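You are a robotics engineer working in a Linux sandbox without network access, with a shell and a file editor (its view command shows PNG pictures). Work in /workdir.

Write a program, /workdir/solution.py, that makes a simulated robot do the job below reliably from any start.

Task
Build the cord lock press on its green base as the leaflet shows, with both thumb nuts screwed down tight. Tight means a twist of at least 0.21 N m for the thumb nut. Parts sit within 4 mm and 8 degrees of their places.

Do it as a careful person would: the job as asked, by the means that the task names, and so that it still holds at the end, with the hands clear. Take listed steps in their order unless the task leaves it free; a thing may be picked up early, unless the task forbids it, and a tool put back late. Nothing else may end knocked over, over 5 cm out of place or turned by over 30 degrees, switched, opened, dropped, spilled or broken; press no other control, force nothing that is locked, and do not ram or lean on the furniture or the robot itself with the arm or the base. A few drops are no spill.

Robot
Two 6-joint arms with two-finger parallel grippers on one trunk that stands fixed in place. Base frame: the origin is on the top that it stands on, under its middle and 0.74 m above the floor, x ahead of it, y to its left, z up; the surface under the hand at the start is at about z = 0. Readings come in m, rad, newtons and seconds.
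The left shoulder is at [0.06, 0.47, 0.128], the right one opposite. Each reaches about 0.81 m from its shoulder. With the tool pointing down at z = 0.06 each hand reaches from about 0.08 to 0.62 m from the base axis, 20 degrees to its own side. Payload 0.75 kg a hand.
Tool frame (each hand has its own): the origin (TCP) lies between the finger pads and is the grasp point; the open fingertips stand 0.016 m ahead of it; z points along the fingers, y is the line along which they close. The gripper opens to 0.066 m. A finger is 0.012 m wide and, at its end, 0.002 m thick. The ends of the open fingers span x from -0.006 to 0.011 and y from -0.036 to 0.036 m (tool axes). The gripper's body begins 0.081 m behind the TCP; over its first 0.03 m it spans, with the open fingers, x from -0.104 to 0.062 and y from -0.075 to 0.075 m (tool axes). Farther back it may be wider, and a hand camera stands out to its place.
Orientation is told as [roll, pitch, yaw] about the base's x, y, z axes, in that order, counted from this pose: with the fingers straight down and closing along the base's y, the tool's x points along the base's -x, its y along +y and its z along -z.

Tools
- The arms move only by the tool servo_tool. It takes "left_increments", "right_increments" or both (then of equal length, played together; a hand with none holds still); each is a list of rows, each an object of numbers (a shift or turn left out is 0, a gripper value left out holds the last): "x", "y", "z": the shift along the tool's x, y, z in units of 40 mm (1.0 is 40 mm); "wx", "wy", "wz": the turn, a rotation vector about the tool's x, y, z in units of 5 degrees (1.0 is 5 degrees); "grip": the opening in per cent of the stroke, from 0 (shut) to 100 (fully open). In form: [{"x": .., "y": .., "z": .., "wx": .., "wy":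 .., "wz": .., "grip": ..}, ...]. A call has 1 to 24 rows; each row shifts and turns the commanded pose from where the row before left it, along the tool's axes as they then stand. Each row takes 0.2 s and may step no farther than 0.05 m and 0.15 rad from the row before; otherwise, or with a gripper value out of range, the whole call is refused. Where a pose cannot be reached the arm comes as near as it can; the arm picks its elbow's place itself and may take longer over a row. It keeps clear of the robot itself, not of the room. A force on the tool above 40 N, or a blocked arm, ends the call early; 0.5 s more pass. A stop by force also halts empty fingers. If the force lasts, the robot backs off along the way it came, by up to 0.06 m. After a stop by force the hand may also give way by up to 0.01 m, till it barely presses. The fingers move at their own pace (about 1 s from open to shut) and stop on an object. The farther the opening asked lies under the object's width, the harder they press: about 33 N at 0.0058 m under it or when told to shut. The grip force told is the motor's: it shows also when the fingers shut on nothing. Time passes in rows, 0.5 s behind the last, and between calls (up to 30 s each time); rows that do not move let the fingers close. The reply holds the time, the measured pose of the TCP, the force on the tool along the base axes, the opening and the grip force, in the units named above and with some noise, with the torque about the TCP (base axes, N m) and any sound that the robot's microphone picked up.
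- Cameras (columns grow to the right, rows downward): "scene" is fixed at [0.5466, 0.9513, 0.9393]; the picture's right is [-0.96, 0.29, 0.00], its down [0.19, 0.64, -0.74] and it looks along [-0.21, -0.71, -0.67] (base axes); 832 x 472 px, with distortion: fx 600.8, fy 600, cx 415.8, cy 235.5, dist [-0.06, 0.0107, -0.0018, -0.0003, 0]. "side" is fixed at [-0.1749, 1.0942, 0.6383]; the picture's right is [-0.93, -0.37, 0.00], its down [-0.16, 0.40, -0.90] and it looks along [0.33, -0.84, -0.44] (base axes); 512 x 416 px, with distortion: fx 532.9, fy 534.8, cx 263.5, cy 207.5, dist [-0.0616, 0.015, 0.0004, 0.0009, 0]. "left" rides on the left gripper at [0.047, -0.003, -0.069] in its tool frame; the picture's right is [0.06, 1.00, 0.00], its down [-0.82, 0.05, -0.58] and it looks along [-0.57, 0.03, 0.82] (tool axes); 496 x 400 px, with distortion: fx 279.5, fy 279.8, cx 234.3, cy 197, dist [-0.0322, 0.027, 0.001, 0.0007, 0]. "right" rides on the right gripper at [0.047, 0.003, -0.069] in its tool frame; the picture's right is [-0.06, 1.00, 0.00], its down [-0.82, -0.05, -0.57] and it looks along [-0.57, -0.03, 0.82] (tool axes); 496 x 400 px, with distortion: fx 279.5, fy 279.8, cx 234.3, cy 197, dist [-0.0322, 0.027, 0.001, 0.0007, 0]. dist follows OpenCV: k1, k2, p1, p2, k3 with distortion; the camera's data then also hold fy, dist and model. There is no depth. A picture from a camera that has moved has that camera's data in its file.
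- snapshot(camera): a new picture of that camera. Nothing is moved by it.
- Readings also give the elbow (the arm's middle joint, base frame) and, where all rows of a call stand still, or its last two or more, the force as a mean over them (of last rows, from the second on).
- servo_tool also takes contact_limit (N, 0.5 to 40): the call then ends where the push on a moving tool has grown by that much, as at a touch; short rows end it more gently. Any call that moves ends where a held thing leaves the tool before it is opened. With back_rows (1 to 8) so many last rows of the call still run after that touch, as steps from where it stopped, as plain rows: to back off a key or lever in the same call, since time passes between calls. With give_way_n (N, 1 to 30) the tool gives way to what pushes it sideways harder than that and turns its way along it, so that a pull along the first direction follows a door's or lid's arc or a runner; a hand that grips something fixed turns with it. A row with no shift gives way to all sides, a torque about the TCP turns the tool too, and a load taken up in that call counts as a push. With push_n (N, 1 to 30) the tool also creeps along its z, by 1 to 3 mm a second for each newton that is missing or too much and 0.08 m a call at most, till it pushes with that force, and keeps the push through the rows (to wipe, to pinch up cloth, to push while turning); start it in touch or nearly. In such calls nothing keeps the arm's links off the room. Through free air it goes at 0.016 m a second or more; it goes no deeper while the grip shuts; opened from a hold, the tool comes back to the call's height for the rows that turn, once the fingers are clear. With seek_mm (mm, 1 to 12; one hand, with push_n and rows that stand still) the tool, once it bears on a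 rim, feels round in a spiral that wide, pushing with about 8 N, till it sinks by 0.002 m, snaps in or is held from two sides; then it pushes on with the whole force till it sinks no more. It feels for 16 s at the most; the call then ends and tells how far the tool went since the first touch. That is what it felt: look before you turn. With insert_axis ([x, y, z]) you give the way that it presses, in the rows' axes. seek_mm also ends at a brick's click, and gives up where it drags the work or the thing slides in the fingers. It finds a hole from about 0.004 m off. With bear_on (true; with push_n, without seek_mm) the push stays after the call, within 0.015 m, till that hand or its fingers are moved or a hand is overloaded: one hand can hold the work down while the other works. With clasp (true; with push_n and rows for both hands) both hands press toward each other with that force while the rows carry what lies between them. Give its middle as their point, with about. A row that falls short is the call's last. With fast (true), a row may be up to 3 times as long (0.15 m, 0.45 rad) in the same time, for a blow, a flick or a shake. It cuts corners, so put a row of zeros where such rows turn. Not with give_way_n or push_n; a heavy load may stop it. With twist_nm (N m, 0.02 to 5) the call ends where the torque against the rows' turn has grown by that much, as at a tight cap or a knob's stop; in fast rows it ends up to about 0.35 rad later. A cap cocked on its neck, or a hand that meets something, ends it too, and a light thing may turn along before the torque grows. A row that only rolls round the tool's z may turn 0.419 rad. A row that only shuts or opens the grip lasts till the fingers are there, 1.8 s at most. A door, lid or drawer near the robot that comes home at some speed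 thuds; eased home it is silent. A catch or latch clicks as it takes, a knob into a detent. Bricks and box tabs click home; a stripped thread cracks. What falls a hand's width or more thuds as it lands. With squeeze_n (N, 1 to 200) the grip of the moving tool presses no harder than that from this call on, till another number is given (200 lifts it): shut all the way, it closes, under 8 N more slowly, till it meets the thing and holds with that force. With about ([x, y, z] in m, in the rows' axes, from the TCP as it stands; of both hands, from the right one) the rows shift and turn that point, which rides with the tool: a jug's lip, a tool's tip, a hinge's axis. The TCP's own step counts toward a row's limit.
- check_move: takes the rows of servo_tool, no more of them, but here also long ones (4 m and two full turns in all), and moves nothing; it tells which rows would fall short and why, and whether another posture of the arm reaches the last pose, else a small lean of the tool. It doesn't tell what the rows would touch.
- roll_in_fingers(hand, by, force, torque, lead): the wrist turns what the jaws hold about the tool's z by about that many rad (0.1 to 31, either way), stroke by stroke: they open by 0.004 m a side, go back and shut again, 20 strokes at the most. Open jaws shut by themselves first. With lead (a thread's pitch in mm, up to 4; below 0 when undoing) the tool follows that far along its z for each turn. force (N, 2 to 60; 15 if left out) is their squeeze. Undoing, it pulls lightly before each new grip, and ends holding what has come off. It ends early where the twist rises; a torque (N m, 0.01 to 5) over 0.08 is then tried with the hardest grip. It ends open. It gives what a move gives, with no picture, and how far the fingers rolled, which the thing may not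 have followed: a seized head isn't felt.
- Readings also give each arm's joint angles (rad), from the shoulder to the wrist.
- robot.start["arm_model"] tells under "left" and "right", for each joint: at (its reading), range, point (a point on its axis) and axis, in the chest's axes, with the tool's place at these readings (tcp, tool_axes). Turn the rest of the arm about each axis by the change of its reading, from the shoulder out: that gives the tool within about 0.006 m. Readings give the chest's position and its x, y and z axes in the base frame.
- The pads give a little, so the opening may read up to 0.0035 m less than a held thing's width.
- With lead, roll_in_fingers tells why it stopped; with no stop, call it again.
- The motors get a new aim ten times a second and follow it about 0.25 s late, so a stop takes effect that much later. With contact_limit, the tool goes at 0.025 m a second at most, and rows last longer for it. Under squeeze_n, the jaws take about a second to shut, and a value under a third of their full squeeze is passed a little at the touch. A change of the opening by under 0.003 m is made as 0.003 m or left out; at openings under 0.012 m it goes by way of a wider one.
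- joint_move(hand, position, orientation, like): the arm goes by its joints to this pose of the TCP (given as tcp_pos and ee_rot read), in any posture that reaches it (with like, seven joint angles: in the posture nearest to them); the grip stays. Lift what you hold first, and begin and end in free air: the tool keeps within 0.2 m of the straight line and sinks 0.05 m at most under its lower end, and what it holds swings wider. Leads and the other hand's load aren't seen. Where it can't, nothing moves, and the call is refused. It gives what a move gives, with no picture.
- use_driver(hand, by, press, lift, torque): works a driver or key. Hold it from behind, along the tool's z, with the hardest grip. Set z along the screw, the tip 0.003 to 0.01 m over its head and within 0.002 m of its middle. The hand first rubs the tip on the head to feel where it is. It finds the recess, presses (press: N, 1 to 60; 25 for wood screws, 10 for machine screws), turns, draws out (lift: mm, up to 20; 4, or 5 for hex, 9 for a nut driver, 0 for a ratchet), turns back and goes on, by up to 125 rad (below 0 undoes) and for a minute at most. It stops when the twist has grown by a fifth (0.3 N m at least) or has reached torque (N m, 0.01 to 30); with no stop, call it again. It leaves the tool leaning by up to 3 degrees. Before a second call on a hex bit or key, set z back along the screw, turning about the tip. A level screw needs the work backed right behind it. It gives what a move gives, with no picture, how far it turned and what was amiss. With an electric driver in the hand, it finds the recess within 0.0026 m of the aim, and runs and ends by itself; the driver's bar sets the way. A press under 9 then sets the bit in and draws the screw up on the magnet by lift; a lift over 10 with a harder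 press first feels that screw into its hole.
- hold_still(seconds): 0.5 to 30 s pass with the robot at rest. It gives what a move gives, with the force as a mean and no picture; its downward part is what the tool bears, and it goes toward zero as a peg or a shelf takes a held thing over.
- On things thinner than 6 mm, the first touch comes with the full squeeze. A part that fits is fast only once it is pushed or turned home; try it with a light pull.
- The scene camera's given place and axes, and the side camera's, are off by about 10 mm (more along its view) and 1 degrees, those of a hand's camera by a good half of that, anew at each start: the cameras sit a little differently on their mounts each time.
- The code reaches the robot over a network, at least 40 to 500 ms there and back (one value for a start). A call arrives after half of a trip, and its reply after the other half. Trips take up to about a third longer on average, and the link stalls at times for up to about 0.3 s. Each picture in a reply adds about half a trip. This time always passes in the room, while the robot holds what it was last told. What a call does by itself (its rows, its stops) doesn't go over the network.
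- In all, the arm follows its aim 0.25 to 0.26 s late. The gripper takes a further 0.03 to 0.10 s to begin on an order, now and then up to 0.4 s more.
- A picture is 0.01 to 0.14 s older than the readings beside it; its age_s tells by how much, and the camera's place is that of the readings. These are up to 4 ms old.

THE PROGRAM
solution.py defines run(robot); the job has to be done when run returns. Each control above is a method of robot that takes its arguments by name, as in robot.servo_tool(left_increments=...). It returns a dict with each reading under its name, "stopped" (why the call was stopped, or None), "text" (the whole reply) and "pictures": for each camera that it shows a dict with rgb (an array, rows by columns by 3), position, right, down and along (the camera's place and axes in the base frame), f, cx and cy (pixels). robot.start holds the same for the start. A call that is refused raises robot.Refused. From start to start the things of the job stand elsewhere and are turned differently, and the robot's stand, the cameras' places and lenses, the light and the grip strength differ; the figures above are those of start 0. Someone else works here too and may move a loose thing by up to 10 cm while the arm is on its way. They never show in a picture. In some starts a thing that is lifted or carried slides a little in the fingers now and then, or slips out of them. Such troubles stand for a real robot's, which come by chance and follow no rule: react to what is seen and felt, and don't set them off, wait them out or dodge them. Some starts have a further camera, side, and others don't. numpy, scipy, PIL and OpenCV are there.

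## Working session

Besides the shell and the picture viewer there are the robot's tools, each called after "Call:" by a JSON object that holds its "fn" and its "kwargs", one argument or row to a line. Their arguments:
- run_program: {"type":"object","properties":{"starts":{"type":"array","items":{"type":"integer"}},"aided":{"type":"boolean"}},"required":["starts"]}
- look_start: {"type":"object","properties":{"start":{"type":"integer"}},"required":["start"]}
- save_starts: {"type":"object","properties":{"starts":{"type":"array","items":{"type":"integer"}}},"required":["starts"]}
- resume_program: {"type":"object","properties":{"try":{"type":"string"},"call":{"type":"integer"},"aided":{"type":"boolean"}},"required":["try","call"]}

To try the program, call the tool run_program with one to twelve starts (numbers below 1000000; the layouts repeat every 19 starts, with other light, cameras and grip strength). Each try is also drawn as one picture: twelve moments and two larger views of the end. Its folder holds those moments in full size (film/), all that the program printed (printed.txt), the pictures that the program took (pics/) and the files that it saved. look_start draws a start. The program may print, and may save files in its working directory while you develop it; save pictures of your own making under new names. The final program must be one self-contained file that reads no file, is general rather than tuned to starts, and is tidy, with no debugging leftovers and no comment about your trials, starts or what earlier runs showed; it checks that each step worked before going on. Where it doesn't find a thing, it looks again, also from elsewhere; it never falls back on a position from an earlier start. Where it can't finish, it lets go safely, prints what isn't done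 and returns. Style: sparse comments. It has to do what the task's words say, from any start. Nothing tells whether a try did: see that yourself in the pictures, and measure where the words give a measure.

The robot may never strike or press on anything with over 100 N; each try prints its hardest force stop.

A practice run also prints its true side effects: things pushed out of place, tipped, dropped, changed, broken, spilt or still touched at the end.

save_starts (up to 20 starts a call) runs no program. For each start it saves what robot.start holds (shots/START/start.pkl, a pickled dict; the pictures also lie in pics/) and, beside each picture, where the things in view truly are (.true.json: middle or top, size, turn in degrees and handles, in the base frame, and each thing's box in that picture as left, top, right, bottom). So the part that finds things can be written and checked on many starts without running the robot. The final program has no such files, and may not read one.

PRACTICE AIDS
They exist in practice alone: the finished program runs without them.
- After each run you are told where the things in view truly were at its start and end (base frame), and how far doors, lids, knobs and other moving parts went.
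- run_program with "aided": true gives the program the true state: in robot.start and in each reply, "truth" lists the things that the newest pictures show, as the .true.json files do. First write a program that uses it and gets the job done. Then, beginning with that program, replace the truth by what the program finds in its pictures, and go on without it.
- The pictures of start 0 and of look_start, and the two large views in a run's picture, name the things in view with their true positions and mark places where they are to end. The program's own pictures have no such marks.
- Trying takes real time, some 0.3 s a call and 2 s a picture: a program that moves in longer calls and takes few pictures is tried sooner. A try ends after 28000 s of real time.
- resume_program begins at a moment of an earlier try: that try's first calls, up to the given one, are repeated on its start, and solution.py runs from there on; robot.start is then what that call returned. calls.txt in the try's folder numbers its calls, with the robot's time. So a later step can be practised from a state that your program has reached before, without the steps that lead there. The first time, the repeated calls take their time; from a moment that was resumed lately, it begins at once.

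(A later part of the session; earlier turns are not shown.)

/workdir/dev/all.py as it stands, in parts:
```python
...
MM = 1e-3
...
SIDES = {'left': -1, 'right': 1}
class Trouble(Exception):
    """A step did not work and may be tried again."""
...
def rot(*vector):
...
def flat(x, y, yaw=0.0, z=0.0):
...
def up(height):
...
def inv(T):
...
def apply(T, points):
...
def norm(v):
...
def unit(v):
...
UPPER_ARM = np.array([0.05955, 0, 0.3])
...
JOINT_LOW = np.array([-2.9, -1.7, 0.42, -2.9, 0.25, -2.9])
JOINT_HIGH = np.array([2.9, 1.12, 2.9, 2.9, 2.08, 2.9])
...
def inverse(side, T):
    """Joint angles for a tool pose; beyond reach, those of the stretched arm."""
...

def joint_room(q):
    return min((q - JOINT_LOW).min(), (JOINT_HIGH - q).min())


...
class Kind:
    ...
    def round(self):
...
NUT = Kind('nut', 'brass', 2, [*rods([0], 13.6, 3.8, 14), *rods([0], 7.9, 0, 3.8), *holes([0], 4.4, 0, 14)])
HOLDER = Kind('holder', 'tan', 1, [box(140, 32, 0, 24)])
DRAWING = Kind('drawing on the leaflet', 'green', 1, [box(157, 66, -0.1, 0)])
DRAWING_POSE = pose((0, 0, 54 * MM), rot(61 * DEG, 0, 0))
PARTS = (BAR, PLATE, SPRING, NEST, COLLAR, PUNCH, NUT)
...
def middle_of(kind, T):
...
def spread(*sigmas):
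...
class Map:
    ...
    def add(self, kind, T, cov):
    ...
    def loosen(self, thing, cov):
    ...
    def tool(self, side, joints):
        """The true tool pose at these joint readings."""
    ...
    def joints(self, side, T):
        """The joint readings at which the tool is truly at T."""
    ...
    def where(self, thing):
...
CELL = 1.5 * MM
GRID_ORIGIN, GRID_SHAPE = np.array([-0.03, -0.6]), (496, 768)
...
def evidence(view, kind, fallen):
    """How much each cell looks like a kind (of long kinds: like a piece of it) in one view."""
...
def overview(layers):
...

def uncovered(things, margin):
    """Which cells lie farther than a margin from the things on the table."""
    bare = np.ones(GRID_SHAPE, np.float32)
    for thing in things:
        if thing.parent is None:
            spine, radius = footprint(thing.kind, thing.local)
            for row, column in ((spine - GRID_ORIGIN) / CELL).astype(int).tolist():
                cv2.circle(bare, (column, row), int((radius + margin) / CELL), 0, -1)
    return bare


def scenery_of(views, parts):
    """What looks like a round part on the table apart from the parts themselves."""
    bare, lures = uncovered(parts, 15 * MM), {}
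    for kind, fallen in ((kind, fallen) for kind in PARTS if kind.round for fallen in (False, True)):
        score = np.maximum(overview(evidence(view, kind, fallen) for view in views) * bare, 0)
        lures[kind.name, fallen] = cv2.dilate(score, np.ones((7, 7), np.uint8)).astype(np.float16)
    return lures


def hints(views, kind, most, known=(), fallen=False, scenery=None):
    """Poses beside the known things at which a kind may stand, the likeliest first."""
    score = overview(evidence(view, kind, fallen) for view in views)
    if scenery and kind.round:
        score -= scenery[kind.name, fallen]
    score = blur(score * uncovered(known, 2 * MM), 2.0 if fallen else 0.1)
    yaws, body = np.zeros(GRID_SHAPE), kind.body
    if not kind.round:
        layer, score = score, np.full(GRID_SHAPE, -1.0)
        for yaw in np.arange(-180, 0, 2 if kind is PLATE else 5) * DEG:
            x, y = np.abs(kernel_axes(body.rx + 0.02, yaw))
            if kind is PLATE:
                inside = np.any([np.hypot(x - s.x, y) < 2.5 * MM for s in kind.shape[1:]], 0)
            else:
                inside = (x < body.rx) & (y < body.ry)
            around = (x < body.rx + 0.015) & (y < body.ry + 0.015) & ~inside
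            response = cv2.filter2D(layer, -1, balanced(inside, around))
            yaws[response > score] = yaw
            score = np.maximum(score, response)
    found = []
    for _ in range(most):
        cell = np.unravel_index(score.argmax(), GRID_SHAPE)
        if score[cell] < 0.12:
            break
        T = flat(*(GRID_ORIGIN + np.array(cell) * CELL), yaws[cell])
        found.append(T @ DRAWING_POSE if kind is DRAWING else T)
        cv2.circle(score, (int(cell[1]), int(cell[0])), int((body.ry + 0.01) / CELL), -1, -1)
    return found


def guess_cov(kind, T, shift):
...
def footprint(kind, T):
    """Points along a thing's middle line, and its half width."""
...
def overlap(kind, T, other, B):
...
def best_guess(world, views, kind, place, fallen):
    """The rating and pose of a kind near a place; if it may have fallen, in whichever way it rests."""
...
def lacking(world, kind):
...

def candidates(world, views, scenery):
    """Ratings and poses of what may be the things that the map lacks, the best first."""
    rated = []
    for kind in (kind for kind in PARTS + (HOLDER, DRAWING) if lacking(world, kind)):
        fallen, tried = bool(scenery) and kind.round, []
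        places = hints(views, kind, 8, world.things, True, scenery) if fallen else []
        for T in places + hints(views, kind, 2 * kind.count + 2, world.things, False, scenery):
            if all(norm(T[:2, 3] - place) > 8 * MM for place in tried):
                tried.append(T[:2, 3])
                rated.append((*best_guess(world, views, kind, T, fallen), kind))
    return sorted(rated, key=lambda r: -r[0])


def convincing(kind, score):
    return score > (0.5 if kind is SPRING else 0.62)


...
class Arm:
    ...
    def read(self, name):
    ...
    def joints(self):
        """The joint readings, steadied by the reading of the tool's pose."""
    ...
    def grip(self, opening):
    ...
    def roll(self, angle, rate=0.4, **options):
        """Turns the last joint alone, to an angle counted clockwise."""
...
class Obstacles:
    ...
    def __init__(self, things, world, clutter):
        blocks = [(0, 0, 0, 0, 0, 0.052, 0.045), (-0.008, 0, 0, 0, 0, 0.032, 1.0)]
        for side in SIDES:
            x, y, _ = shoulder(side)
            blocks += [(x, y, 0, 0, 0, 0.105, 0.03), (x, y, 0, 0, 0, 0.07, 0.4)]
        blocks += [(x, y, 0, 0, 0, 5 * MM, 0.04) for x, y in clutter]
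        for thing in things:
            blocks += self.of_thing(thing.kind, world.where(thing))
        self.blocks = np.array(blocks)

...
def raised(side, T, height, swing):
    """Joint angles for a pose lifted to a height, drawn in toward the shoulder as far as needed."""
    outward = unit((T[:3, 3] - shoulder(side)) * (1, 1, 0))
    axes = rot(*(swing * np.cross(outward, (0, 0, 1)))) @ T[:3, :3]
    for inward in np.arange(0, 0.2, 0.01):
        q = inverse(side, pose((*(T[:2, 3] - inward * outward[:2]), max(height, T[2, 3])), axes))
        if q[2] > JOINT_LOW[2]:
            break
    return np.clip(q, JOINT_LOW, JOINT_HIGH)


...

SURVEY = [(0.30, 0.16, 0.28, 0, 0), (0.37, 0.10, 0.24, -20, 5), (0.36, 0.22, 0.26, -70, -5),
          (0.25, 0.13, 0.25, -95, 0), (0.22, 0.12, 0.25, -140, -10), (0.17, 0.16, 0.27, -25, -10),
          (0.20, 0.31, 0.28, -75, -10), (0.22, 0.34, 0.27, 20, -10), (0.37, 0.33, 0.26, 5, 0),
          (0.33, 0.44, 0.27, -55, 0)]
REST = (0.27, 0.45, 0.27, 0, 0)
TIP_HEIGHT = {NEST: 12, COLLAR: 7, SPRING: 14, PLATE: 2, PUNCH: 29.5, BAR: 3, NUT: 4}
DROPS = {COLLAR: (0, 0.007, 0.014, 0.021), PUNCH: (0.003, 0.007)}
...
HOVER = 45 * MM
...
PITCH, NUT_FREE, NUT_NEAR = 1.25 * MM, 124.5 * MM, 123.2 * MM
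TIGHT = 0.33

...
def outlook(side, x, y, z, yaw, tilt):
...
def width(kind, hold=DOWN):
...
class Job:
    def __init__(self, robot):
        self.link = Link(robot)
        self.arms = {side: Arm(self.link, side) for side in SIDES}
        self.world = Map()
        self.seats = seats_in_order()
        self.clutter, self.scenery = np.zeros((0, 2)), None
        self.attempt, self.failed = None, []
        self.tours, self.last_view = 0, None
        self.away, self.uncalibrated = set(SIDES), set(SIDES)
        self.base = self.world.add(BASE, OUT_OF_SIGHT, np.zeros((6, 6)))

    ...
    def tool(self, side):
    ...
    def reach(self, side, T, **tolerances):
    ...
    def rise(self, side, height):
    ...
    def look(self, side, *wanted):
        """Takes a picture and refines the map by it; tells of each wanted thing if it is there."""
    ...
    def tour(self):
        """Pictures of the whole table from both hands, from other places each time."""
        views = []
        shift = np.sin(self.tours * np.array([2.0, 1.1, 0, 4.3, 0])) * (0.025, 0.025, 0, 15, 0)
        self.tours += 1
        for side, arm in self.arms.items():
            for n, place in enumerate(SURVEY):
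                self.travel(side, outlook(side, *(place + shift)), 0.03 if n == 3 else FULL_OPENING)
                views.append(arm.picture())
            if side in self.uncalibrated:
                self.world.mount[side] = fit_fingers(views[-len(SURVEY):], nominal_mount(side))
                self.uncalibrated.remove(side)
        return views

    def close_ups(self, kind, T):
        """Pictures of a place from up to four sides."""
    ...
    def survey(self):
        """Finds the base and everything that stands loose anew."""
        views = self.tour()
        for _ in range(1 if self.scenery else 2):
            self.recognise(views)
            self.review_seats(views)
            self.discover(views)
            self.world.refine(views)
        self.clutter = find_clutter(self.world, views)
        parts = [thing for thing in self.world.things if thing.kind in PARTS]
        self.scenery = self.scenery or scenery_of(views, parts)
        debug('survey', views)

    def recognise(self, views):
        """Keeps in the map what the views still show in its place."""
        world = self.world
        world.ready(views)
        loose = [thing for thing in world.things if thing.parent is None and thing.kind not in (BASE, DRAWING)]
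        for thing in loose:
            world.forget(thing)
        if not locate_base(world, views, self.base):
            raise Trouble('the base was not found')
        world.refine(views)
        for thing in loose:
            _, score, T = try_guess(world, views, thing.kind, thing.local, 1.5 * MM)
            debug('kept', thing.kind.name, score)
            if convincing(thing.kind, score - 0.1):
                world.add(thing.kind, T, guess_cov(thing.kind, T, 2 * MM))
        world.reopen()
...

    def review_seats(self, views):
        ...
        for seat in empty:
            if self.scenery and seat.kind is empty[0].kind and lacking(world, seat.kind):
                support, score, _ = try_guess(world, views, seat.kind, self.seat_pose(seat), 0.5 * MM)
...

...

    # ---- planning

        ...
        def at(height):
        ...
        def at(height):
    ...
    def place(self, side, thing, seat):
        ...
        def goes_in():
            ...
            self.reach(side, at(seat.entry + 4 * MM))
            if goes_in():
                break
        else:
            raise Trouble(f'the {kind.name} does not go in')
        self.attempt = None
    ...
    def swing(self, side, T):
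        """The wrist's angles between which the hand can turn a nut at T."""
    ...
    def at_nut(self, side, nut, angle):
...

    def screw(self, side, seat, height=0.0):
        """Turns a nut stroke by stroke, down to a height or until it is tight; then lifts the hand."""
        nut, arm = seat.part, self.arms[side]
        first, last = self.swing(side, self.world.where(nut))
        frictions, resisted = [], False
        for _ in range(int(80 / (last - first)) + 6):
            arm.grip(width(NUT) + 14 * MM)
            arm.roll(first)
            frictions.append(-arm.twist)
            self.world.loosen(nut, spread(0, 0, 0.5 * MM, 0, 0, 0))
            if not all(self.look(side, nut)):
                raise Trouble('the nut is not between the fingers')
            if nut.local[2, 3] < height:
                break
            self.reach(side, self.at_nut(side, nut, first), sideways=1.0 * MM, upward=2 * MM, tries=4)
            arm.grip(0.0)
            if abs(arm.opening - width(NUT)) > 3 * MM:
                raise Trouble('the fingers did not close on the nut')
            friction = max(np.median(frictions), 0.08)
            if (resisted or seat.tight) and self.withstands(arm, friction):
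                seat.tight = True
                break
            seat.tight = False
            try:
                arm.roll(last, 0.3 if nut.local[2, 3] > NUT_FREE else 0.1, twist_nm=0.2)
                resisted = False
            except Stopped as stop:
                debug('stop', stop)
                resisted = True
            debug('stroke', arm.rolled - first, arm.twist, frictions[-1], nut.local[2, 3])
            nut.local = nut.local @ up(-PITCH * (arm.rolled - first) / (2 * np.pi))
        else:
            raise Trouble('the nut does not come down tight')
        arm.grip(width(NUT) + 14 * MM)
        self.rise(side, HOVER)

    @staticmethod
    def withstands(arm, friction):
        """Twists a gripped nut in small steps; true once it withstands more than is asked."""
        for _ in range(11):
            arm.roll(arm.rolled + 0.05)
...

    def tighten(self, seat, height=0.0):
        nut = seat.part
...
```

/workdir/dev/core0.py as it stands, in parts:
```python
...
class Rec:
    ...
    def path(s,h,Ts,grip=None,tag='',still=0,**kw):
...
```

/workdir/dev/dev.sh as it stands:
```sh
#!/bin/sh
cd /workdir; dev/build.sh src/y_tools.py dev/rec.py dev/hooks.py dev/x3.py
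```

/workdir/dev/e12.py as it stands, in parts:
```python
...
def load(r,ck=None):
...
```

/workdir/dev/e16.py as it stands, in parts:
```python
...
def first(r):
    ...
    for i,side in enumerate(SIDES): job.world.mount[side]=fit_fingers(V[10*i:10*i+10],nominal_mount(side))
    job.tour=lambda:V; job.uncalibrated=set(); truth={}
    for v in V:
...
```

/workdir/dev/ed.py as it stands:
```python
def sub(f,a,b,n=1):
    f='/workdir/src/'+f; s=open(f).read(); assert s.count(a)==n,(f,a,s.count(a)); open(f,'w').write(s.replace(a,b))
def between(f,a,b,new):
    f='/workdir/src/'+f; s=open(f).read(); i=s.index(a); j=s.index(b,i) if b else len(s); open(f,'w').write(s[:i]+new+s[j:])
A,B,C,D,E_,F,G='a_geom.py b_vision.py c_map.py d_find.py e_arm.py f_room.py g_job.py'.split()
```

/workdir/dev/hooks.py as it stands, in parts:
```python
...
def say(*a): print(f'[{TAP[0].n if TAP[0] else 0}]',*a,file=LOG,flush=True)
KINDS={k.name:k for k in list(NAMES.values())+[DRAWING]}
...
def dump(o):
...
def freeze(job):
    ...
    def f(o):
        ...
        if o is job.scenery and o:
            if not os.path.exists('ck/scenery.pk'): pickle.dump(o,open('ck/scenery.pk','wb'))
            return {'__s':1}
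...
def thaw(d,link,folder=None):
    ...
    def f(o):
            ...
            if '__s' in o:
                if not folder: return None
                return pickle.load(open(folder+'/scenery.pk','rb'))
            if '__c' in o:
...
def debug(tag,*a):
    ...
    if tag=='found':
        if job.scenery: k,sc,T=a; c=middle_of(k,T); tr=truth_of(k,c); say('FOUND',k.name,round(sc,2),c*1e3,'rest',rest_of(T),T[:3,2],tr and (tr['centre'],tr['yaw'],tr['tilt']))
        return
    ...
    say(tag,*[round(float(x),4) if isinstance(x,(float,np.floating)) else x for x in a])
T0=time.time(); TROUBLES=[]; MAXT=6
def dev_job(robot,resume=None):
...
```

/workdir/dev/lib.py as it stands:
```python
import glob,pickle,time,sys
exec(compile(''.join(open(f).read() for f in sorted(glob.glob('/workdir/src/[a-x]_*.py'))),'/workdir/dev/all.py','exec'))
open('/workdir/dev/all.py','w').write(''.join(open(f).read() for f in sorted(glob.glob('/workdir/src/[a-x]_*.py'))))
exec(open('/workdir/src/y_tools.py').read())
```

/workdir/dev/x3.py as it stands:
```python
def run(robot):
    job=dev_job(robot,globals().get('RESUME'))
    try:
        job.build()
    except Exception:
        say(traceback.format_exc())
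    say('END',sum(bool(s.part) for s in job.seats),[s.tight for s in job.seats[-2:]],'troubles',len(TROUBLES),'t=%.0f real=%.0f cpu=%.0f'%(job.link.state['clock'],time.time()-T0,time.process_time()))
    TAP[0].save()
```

View /workdir/dev/v.png

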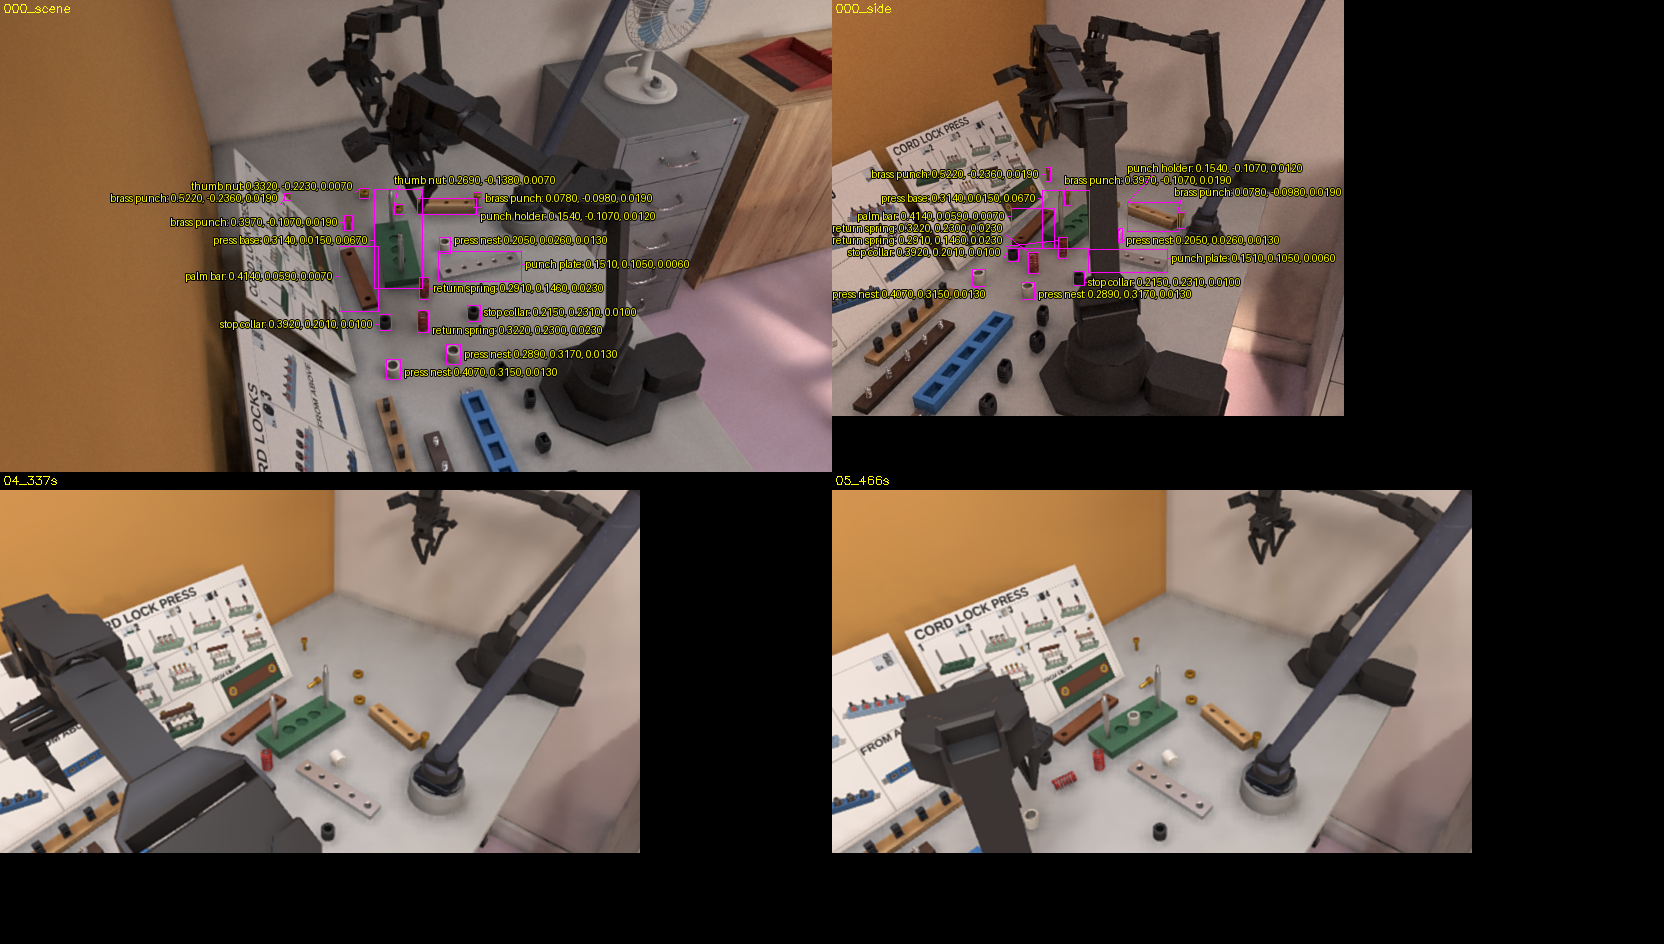

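```bash
cd /workdir/dev; export OMP_NUM_THREADS=1; python - <<'E'
from ed import *
sub(A,"""def joint_room(q):
    return min((q - JOINT_LOW).min(), (JOINT_HIGH - q).min())
""",'''def elbow_room(q):
    """A wall may stand beside a shoulder, so the elbow keeps from leaning out there."""
    return 0.1 + np.sin(q[0]) * (rot(0, q[1], 0) @ unit(UPPER_ARM))[0] * (q[1] < 0)


def joint_room(q):
    return min((q - JOINT_LOW).min(), (JOINT_HIGH - q).min(), 3 * elbow_room(q))
''')
sub(F,"""    for inward in np.arange(0, 0.2, 0.01):""","""    for inward in sorted(np.arange(-0.15, 0.2, 0.01), key=abs):""")
sub(F,"        if q[2] > JOINT_LOW[2]:","        if q[2] > JOINT_LOW[2] and elbow_room(q) > 0:")
sub(F,"drawn in toward the shoulder as far as needed","as much nearer or farther as the arm needs")
sub(F,"(x, y, 0, 0, 0, 0.07, 0.4)]","(x, y, 0, 0, 0, 0.07, 0.4), (0, 2.2 * y, 0, 2, 0.49, 0, 1)]")
between(G,"SURVEY = ","TIP_HEIGHT","""SURVEY = [(0.30, 0.16, 0.28, 0, 0), (0.37, 0.10, 0.24, -20, 5), (0.36, 0.22, 0.26, -70, -5),
          (0.25, 0.13, 0.25, -95, 0), (0.22, 0.12, 0.25, -140, -10), (0.25, 0.26, 0.25, -150, -10),
          (0.17, 0.16, 0.27, -25, -10), (0.25, 0.30, 0.27, 25, -10), (0.37, 0.33, 0.26, 5, 0),
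          (0.33, 0.41, 0.27, -55, 0)]
REST = (0.29, 0.43, 0.27, 0, 0)
""")
sub(G,"shift = np.sin(self.tours * np.array([2.0, 1.1, 0, 4.3, 0])) * (0.025, 0.025, 0, 15, 0)",
      "shift = np.sin(self.tours * np.array([1.0, 0.55, 0, 2.1, 0])) ** 2 * (0.03, -0.03, 0, 20, 0)")
# scenery
between(D,"def scenery_of","def hints",'''def lures(views, kind, parts):
    """Where something on the table looks like a kind, standing or fallen, but is none of the parts."""
    bare = uncovered(parts, 15 * MM)
    scores = (overview(evidence(view, kind, fallen) for view in views) * bare for fallen in (False, True))
    return [cv2.dilate(np.maximum(score, 0), np.ones((7, 7), np.uint8)).astype(np.float16) for score in scores]


''')
sub(D,"known=(), fallen=False, scenery=None):","known=(), fallen=False, lure=0.0):")
sub(D,"""    score = overview(evidence(view, kind, fallen) for view in views)
    if scenery and kind.round:
        score -= scenery[kind.name, fallen]
""","""    score = overview(evidence(view, kind, fallen) for view in views) - lure
""")
between(D,"def candidates","def convincing",'''def candidates(world, views, scenery, fallen):
    """Ratings and poses of what may be the things that the map lacks, the best first."""
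    rated = []
    for kind in (kind for kind in PARTS + (HOLDER, DRAWING) if lacking(world, kind)):
        lure, tried, toppled = scenery.get(kind, (0.0, 0.0)), [], fallen and kind.round
        places = hints(views, kind, 8, world.things, True, lure[1]) if toppled else []
        for T in places + hints(views, kind, 2 * kind.count + 2, world.things, False, lure[0]):
            if all(norm(T[:2, 3] - place) > 8 * MM for place in tried):
                tried.append(T[:2, 3])
                suspicion = 0.2 * min(2 * float(lure[1][cell_of(T[:2, 3])]), 1) if kind in scenery else 0
                score, T = best_guess(world, views, kind, T, toppled)
                rated.append((score - suspicion, suspicion, T, kind))
    return sorted(rated, key=lambda r: -r[0])


''')
between(D,"def uncovered","def lures",'''def cell_of(place):
    return tuple(((place - GRID_ORIGIN) / CELL).round().astype(int).tolist())


def uncovered(things, margin):
    """Which cells lie farther than a margin from the things on the table, and before the leaflet."""
    bare = np.ones(GRID_SHAPE, np.float32)
    for thing in things:
        if thing.kind is DRAWING:
            corners = apply(thing.local @ inv(DRAWING_POSE), [(-1, 0, 0), (0.1, 0, 0), (0.1, 1, 0), (-1, 1, 0)])
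            cv2.fillConvexPoly(bare, np.array([cell_of(corner[:2])[::-1] for corner in corners]), 0)
        elif thing.parent is None:
            spine, radius = footprint(thing.kind, thing.local)
            for place in spine:
                cv2.circle(bare, cell_of(place)[::-1], int((radius + margin) / CELL), 0, -1)
    return bare


''')
sub(G,"np.zeros((0, 2)), None","np.zeros((0, 2)), {}")
sub(G,"range(1 if self.scenery else 2)","range(2 if self.tours == 1 else 1)")
sub(G,"""        self.scenery = self.scenery or scenery_of(views, parts)
""","""        for kind in PARTS:
            if kind.round and kind not in self.scenery and not lacking(self.world, kind):
                self.scenery[kind] = lures(views, kind, parts)
""")
sub(G,"if self.scenery and seat.kind is empty[0].kind","if self.tours > 1 and seat.kind is empty[0].kind")
between(G,"        world = self.world\n        for score, T, kind in cand","    # ---- planning",'''        world, fallen = self.world, self.tours > 1
        for score, suspicion, T, kind in candidates(world, views, self.scenery, fallen):
            taken = any(overlap(kind, T, thing.kind, thing.local) for thing in world.things if thing.parent is None)
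            if taken or not lacking(world, kind):
                continue
            if fallen and kind.round and convincing(kind, score + 0.12):
                close = self.close_ups(kind, T)
                if len(close) > 1:
                    score, T = best_guess(world, close, kind, flat(*middle_of(kind, T)[:2]), True)
                    score -= suspicion
            debug('found', kind, score, T, suspicion)
            if convincing(kind, score):
                world.add(kind, T, guess_cov(kind, T, 2 * MM))

''')
sub(G,"""            if goes_in():
                break
""","""            if goes_in():
                break
            self.rise(side, at(seat.entry + 6 * MM)[2, 3] - self.tool(side)[2, 3])
""")
between(G,"    def screw(self","    def tighten",'''    def screw(self, side, seat, height=0.0):
        """Turns a nut stroke by stroke, down to a height or until it is tight; then lifts the hand."""
        nut, arm = seat.part, self.arms[side]
        first, last = self.swing(side, self.world.where(nut))
        frictions, resisted, seat.tight = [], seat.tight, False
        for _ in range(int(80 / (last - first)) + 8):
            arm.grip(width(NUT) + 14 * MM)
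            arm.roll(first)
            frictions.append(-arm.twist)
            self.world.loosen(nut, spread(0, 0, 0.5 * MM, 0, 0, 0))
            if not all(self.look(side, nut)):
                raise Trouble('the nut is not between the fingers')
            if nut.local[2, 3] < height:
                break
            self.reach(side, self.at_nut(side, nut, first), sideways=1.0 * MM, upward=1.5 * MM, tries=4)
            arm.grip(0.0)
            self.check_nut(arm)
            friction = max(np.median(frictions), 0.08)
            if resisted:
                twist = self.wring(arm, friction)
                seat.tight, resisted = twist > TIGHT, twist > 0.15
                if seat.tight:
                    break
            else:
                try:
                    arm.roll(last, 0.3 if nut.local[2, 3] > NUT_FREE else 0.1, twist_nm=0.14)
                    resisted = arm.twist - friction > 0.14
                except Stopped as stop:
                    debug('stop', stop)
                    resisted = True
                debug('stroke', arm.rolled - first, arm.twist, frictions[-1], nut.local[2, 3])
            self.check_nut(arm)
            nut.local = nut.local @ up(-PITCH * (arm.rolled - first) / (2 * np.pi))
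        else:
            raise Trouble('the nut does not come down tight')
        arm.grip(width(NUT) + 14 * MM)
        self.rise(side, HOVER)

    @staticmethod
    def check_nut(arm):
        if abs(arm.opening - width(NUT)) > 3 * MM:
            raise Trouble('the fingers do not hold the nut')

    @staticmethod
    def wring(arm, friction):
        """Twists a gripped nut in small steps, past a corner if the fingers slide; gives the most it withstood."""
        most = 0.0
        for _ in range(16):
            arm.roll(arm.rolled + 0.05)
            debug('twist', arm.twist, arm.opening, arm.rolled - SIDES[arm.side] * arm.joints[5])
            most = max(most, arm.twist - friction)
            if most > TIGHT + 0.04 or arm.opening < width(NUT) - 2.2 * MM:
                break
        arm.roll(arm.rolled - 0.04)
        return most

''')
sub(G,"TIGHT = 0.33","TIGHT = 0.29")
s=open('hooks.py').read()
s=s.replace("""            if not os.path.exists('ck/scenery.pk'): pickle.dump(o,open('ck/scenery.pk','wb'))""","""            if len(o)!=len(NSC): NSC[:]=o; pickle.dump({k.name:v for k,v in o.items()},open('ck/scenery.pk','wb'))""")
s=s.replace("return pickle.load(open(folder+'/scenery.pk','rb'))","return {KINDS[k]:v for k,v in pickle.load(open(folder+'/scenery.pk','rb')).items()}").replace("if not folder: return None","if not folder: return {}")
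s=s.replace("TROUBLES=[];","TROUBLES=[]; NSC=[];")
s=s.replace("if job.scenery: k,sc,T=a;","if job.tours>1 and a[1]>.5: k,sc,T,su=a;").replace("say('FOUND',k.name,round(sc,2),","say('FOUND',k.name,round(sc,2),round(su,2),")
open('hooks.py','w').write(s)
s=open('e16.py').read().replace("job.tour=lambda:V;","job.tour=lambda:V; job.tours=1;"); open('e16.py','w').write(s)
E
python - <<'E'
from lib import *
for k in (0,1,2):
  sh=np.sin(k * np.array([1.0, 0.55, 0, 2.1, 0])) ** 2 * (0.03, -0.03, 0, 20, 0)
  print([round(float(joint_room(inverse('right',outlook('right',*(p+sh))))),2) for p in SURVEY+[REST]])
print(elbow_room(np.array([.934,-.396])),elbow_room(np.array([.91,-.37])))
E
./dev.sh; (python e8.py 0 1 2 3 4 5 6 7 8 9 > /tmp/a.txt & python e8.py 10 11 12 13 14 15 16 17 18 > /tmp/b.txt; wait); cat /tmp/a.txt /tmp/b.txt; python e16.py 020_start23 020_start19 | cut -c1-200
```

```text
[0.3, 0.3, 0.28, 0.3, 0.3, 0.13, 0.25, 0.14, 0.41, 0.25, 0.19]
[0.27, 0.3, 0.24, 0.3, 0.29, 0.35, 0.27, 0.23, 0.3, 0.3, 0.22]
[0.25, 0.19, 0.21, 0.3, 0.26, 0.44, 0.26, 0.29, 0.3, 0.32, 0.22]
-0.05976827024421552 -0.03671818482938746
0 l0 l20 l20 l30 l30 l0 l20 l0 r0d3 l0d3 r0d3 r30 r0 [r0:1.1>U] l0 15s
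1 l0 l20 l10 l30 r30 l0 l30 r0 l0d3 r0d3 r0d7 r10 r0 [r0:1.1>U] l0 12s
2 r0 l20 r20 l30 l30 l0 l30 r0 r0d3 r0d3 r0d7 r20 r0 [r0:1.1>U] l0 15s
3 r0 r20 r20 l30 r30 r0 l10 l20 r0d3 r10d3 r10d3 [r0:0.3>U] r0 r0 r0 7s
4 l0 l20 r20 l30 r30 l0 r0 l0 r0d3 r0d3 r10d3 l10 r0 r0 5s
5 l0 l20 l20 l30 l20d7 l0 l10 r0 r0d3 r0d3 l10d3 r0 r0 r0 6s
6 l10 l20 l10 l30 l30 l0 r20 r0 r0d3 r0d3 r10d3 r20 r0 [r0:1.1>U] l0 10s
7 r0 l30 r30 l30 r30 r0 l10 r0 r0d3 r0d3 r0d7 r0 r0 r0e0.61 5s
8 l0 l20 r20 l30 l30 l0 l30 r0 l0d3 r0d3 r0d3 r0 r0 [r0:1.1>U] l0 10s
9 l0 l20 l10 r30 l30 l0 l30 l20 l0d3 r0d3 r0d7 r0 r0 [r0:1.1>U] l0 10s
10 r0 r20 r20 l30 r0d7 l0 [l0:1.1>U] r0 l20 r0d3 r0d3 r10d3 r10 r0 r0 10s
11 r0 r20 r20 l30 r30 r0 r10 r0 r0d3 r0d3 r20d3 r0 r0 r0 5s
12 l0 l20 l20 l30 l30 l0 r0 l0 l0d3 r0d3 r10d3 l30 l0 r0 5s
13 r0 r20 r30 l30 r20d7 r0 r0 r0 r0d3 r0d3 r10d3 r10 r0 r0 5s
14 r0 r30 [l0:1.1>U] r20 l30 r30 r10 r10 r0 r0d3 r0d3 r10d3 r0 r0 r0 8s
15 l0 l20 l20 l30 l30 l0 l30 r10 l0d3 r0d3 r10d3 r20 l0 r0 6s
16 l0 l20 l20 l30 l30 l0 r0 l0 l0d3 r0d3 r10d3 l10 r0 [r0:1.1>U] l0 14s
17 r0 l20 r20 l30 r30 l0 l30 r0 r0d3 l10d3 r10d3 r0 r0 r0 8s
18 r0 r20 r30 l30 r30 r0 r10 r0 r0d3 r0d3 r10d3 r10 r0 r0 7s
020_start23 q=[0.86 0.86] n=17 err mean [ 0.09 -1.18] rms 1.0 rate 0.91 min 0.84 clutter 1451 [] [(array([ 539.01, -155.19,   59.16]), np.float64(59.0))] 60s
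020_start19 q=[0.9  0.87] n=17 err mean [-0.95 -0.07] rms 0.8 rate 0.94 min 0.83 clutter 1425 [] [(array([470.35,  -1.88,  59.15]), np.float64(58.0))] 64s
```

```bash
cd /workdir/dev; python drops.py 01 020 2>&1 | cut -c1-170; grep -h SEATED ../runs/020*/log.txt ../runs/017*/log.txt | tr -d '[]' | awk '{d=sqrt($4*$4+$5*$5); z=$6<0?-$6:$6; t=sqrt($7*$7+$8*$8); if(d>D[$3])D[$3]=d; if(z>Z[$3])Z[$3]=z; if(t>T[$3])T[$3]=t} END{for(k in D) print k,D[k],Z[k],T[k]}'
```

```text
/016_start6 [665] pick right plate [ 0.19 -0.01] [ 0.  0. -1 from [0.1876, -0.007, 0.063] at [0.1886, -0.0029, 0.1132]
017_start12 [506] pick left nut [ 0.12 -0.08] [ 0.  0. -1.] from [0.1264, -0.0791, 0.0368] at [0.1262, -0.0798, 0.0389]
017_start14 [399] pick right punch [ 0.39 -0.3 ] [ 0.  0. -1 from [0.3933, -0.2923, 0.0903] at [0.382, -0.1863, 0.1817]
017_start15 [475] pick right punch [ 0.17 -0.  ] [ 0.  0. -1 from [0.1662, -0.0095, 0.0877] at [0.1827, -0.0004, 0.1121]
punch 1.6269 3.47 15.0027
plate 0.622415 0.84 8.64163
nest 1.54331 3. 20.2391
spring 1.13864 2.36 13.6063
bar 0.546717 1.36 12.5749
collar 0.65307 0.87 7.09479
```

```bash
cd /workdir && wc -l src/*.py && ls dev runs && cat dev/build.sh dev/dev.sh dev/sum.sh
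```

```text
  134 src/a_geom.py
  467 src/b_vision.py
  186 src/c_map.py
  221 src/d_find.py
  139 src/e_arm.py
  114 src/f_room.py
  655 src/g_job.py
   34 src/y_tools.py
 1950 total
dev:
__pycache__
_r.py
all.py
ba0.py
build.sh
core0.py
dev.sh
drops.py
e1.py
e10.py
e11.py
e12.py
e13.py
e14.py
e15.py
e16.py
e17.py
e18.py
e19.py
e2.py
e3.py
e4.py
e5.py
e6.py
e7.py
e8.py
e9.py
ed.py
fing0.py
fing1.py
g0.png
g1.png
g2.png
hooks.py
lay.py
lay.txt
lib.py
lib0.py
mont.py
nuts.py
poses.pkl
rec.py
res.sh
slip.py
src_v1
sum.sh
surveys.txt
t1.py
t2.py
t3.py
t4.py
t5.py
v.png
v0.png
v2.png
v5.png
x1.py
x2.py
x3.py
x4.py
x5.py
x6.py

runs:
002_start0
003_start0
004_start0
004_start3
004_start8
005_start8
006_start0
006_start1
006_start2
006_start3
006_start4
006_start5
006_start6
006_start7
006_start8
006_start9
007_start7
008_start4
009_start4
010_start4
011_start4
012_start4
013_start4
014_start4
015_start4
016_start0
016_start1
016_start3
016_start5
016_start6
016_start7
017_start10
017_start11
017_start12
017_start13
017_start14
017_start15
018_start16
018_start17
018_start18
018_start21
019_start19
019_start20
019_start22
019_start23
019_start24
019_start25
020_start19
020_start20
020_start22
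020_start23
020_start24
020_start25
#!/bin/sh
# build.sh [extra files]: solution.py = program sections + extras
cd /workdir; cat src/[a-x]_*.py "$@" > solution.py; python -m py_compile solution.py
#!/bin/sh
cd /workdir; dev/build.sh src/y_tools.py dev/rec.py dev/hooks.py dev/x3.py
#!/bin/sh
# sum.sh run-number
for d in /workdir/runs/$1_*; do echo "== $(basename $d)"; grep -h 'TROUBLE\|survey.*\(FALSE\|UNFOUND\)\|END\|Error\|spot' $d/log.txt | cut -c1-${2:-210}; done
```

```bash
cd /workdir && cat src/e_arm.py
```

```text
# ---------------------------------------------------------------- moving an arm

SAG = np.array([0, 0.016, 0.010, 0, 0, 0])
FRICTION = np.array([3.5, 9, 8, 2, 3, 4]) * 1e-3
MOST_LAG = np.array([25, 35, 35, 25, 25, 25]) * 1e-3
FREE_LAG = np.array([12, 22, 20, 12, 14, 18]) * 1e-3
FULL_OPENING = 0.066


class Stopped(Trouble):
    """The robot ended a move early; its motors then aim at where it is."""


class Link:
    """The robot, with its latest readings."""

    def __init__(self, robot):
        self.robot, self.state = robot, robot.start

    def call(self, control, **arguments):
        reply = getattr(self.robot, control)(**arguments)
        if 'clock' in reply:
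            self.state = reply
        return reply


class Arm:
    """Moves in joint readings: command is the motors' aim, strain how they lean on their friction."""

    def __init__(self, link, side):
        self.link, self.side = link, side
        self.command = self.joints - SAG
        self.strain = np.zeros(6)

    def read(self, name):
        return self.link.state[f'{self.side}_{name}']

    @property
    def joints(self):
        """The joint readings, steadied by the reading of the tool's pose."""
        q = np.delete(self.read('joint angles'), 2)
        axes = Rotation.from_euler('xyz', self.read('ee_rot')).as_matrix() @ DOWN
        miss = gap(forward(self.side, q), pose(self.read('tcp_pos'), axes))
        J = jacobian(self.side, q)
        weighted = J.T * np.repeat([0.3 * MM, 0.001], 3) ** -2.0
        return q + np.linalg.solve(weighted @ J + np.eye(6) / 0.0005 ** 2, weighted @ miss)

    @property
    def opening(self):
        return self.read('width')

    def picture(self):
        reply = self.link.call('snapshot', camera=self.side)
        return View(self.side, reply['pictures'][self.side], self.joints, self.opening)

    def play(self, commands, opening=None, **options):
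        """One row for each command."""
        for start in range(0, len(commands), 24):
            rows = []
            for q in commands[start:start + 24]:
                d = gap(forward(self.side, self.command), forward(self.side, q))
                values = np.r_[d[:3] / 0.04, d[3:] / (5 * DEG)].round(9).tolist()
                rows.append(dict(zip(('x', 'y', 'z', 'wx', 'wy', 'wz'), values)))
                self.strain = np.clip(self.strain + (q - self.command) / FRICTION, -1, 1)
                self.command = q
            if opening is not None:
                rows[0]['grip'] = float(np.clip(100 * opening / FULL_OPENING, 0, 100))
            reply = self.link.call('servo_tool', **{f'{self.side}_increments': rows}, **options)
            if reply['stopped']:
                self.command, self.strain = self.joints, np.zeros(6)
                raise Stopped(f"the {self.side} arm {reply['stopped']}")

    def eased(self, path, pace=1.0):
        """Commands along a path of joint readings that start and end gently."""
        corners = np.array([self.command] + [q - SAG for q in path])
        dense = np.vstack([np.linspace(a, b, 8, endpoint=False) for a, b in zip(corners, corners[1:])]
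                          + [corners[-1]])
        poses = [forward(self.side, q) for q in dense]
        gaps = np.array([gap(a, b) for a, b in zip(poses, poses[1:])])
        way = np.r_[0, np.cumsum(np.maximum(norm(gaps[:, :3]) / 0.04, norm(gaps[:, 3:]) / 0.13) + 1e-6)]
        rows = int(way[-1] / pace) + 3
        speeds = np.minimum(np.minimum(np.arange(rows) + 1, rows - np.arange(rows)), 3)
        marks = np.cumsum(speeds) / speeds.sum() * way[-1]
        return list(np.stack([np.interp(marks, way, c) for c in dense.T], 1))

    def move(self, path, opening=None, pace=1.0):
        self.play(self.eased(path, pace), opening)
        level = self.joints - SAG
        self.command = np.clip(self.command, level - FREE_LAG, level + FREE_LAG)

    def nudge(self, goal):
        """A short move that allows for friction; the light wrist makes up for the heavy joints."""
        q = self.joints
        change = goal - q
        left_over = change[:3] * (np.abs(change[:3]) < (0.0012, 0.003, 0.005))
        J = np.kron(np.eye(2), forward(self.side, q)[:3, :3]) @ jacobian(self.side, q)
        level = J[[0, 1, 5]]
        change += np.r_[-left_over, np.linalg.solve(level[:, 3:], level[:, :3] @ left_over)]
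        change[3:] *= np.abs(change[3:]) > 0.0012
        start = self.command + FRICTION * (np.sign(change) - self.strain) * (change != 0)
        rows = int(max(norm(J[:3] @ change) / (5 * MM), norm(J[3:] @ change) / 0.03)) + 1
        end = start + change
        end = np.clip(end, goal - SAG - MOST_LAG, goal - SAG + MOST_LAG)
        self.play(list(np.linspace(start, end, rows + 1)[1:]))

    def miss(self, goal):
        """How far the tool is from a goal: sideways, upward and turned."""
        here, there = forward(self.side, self.joints), forward(self.side, goal)
        off = here[:3, 3] - there[:3, 3]
        return norm(off[:2]), off[2], norm(gap(here, there)[3:])

    def trim(self, goal, sideways=0.5 * MM, upward=2.2 * MM, tries=8):
        for n in range(tries):
            off, high, turned = self.miss(goal)
            if off < sideways and abs(high) < upward and turned < 0.012:
                debug('trim', n, off, high, turned)
                return
            self.nudge(goal)
        debug('trim', tries, *self.miss(goal))

    def grip(self, opening):
        self.play([self.command], opening)

    def roll(self, angle, rate=0.4, **options):
        """Turns the last joint alone, to an angle counted clockwise."""
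        end = np.r_[self.command[:5], SIDES[self.side] * angle]
        rows = int(abs(end[5] - self.command[5]) / rate) + 1
        self.play(list(np.linspace(self.command, end, rows + 1)[1:]), **options)

    @property
    def rolled(self):
        return SIDES[self.side] * self.command[5]

    @property
    def twist(self):
        """The torque against a clockwise turn, the wrist's friction included."""
        return -np.dot(self.read('ft_torque'), forward(self.side, self.joints)[:3, 2])
```

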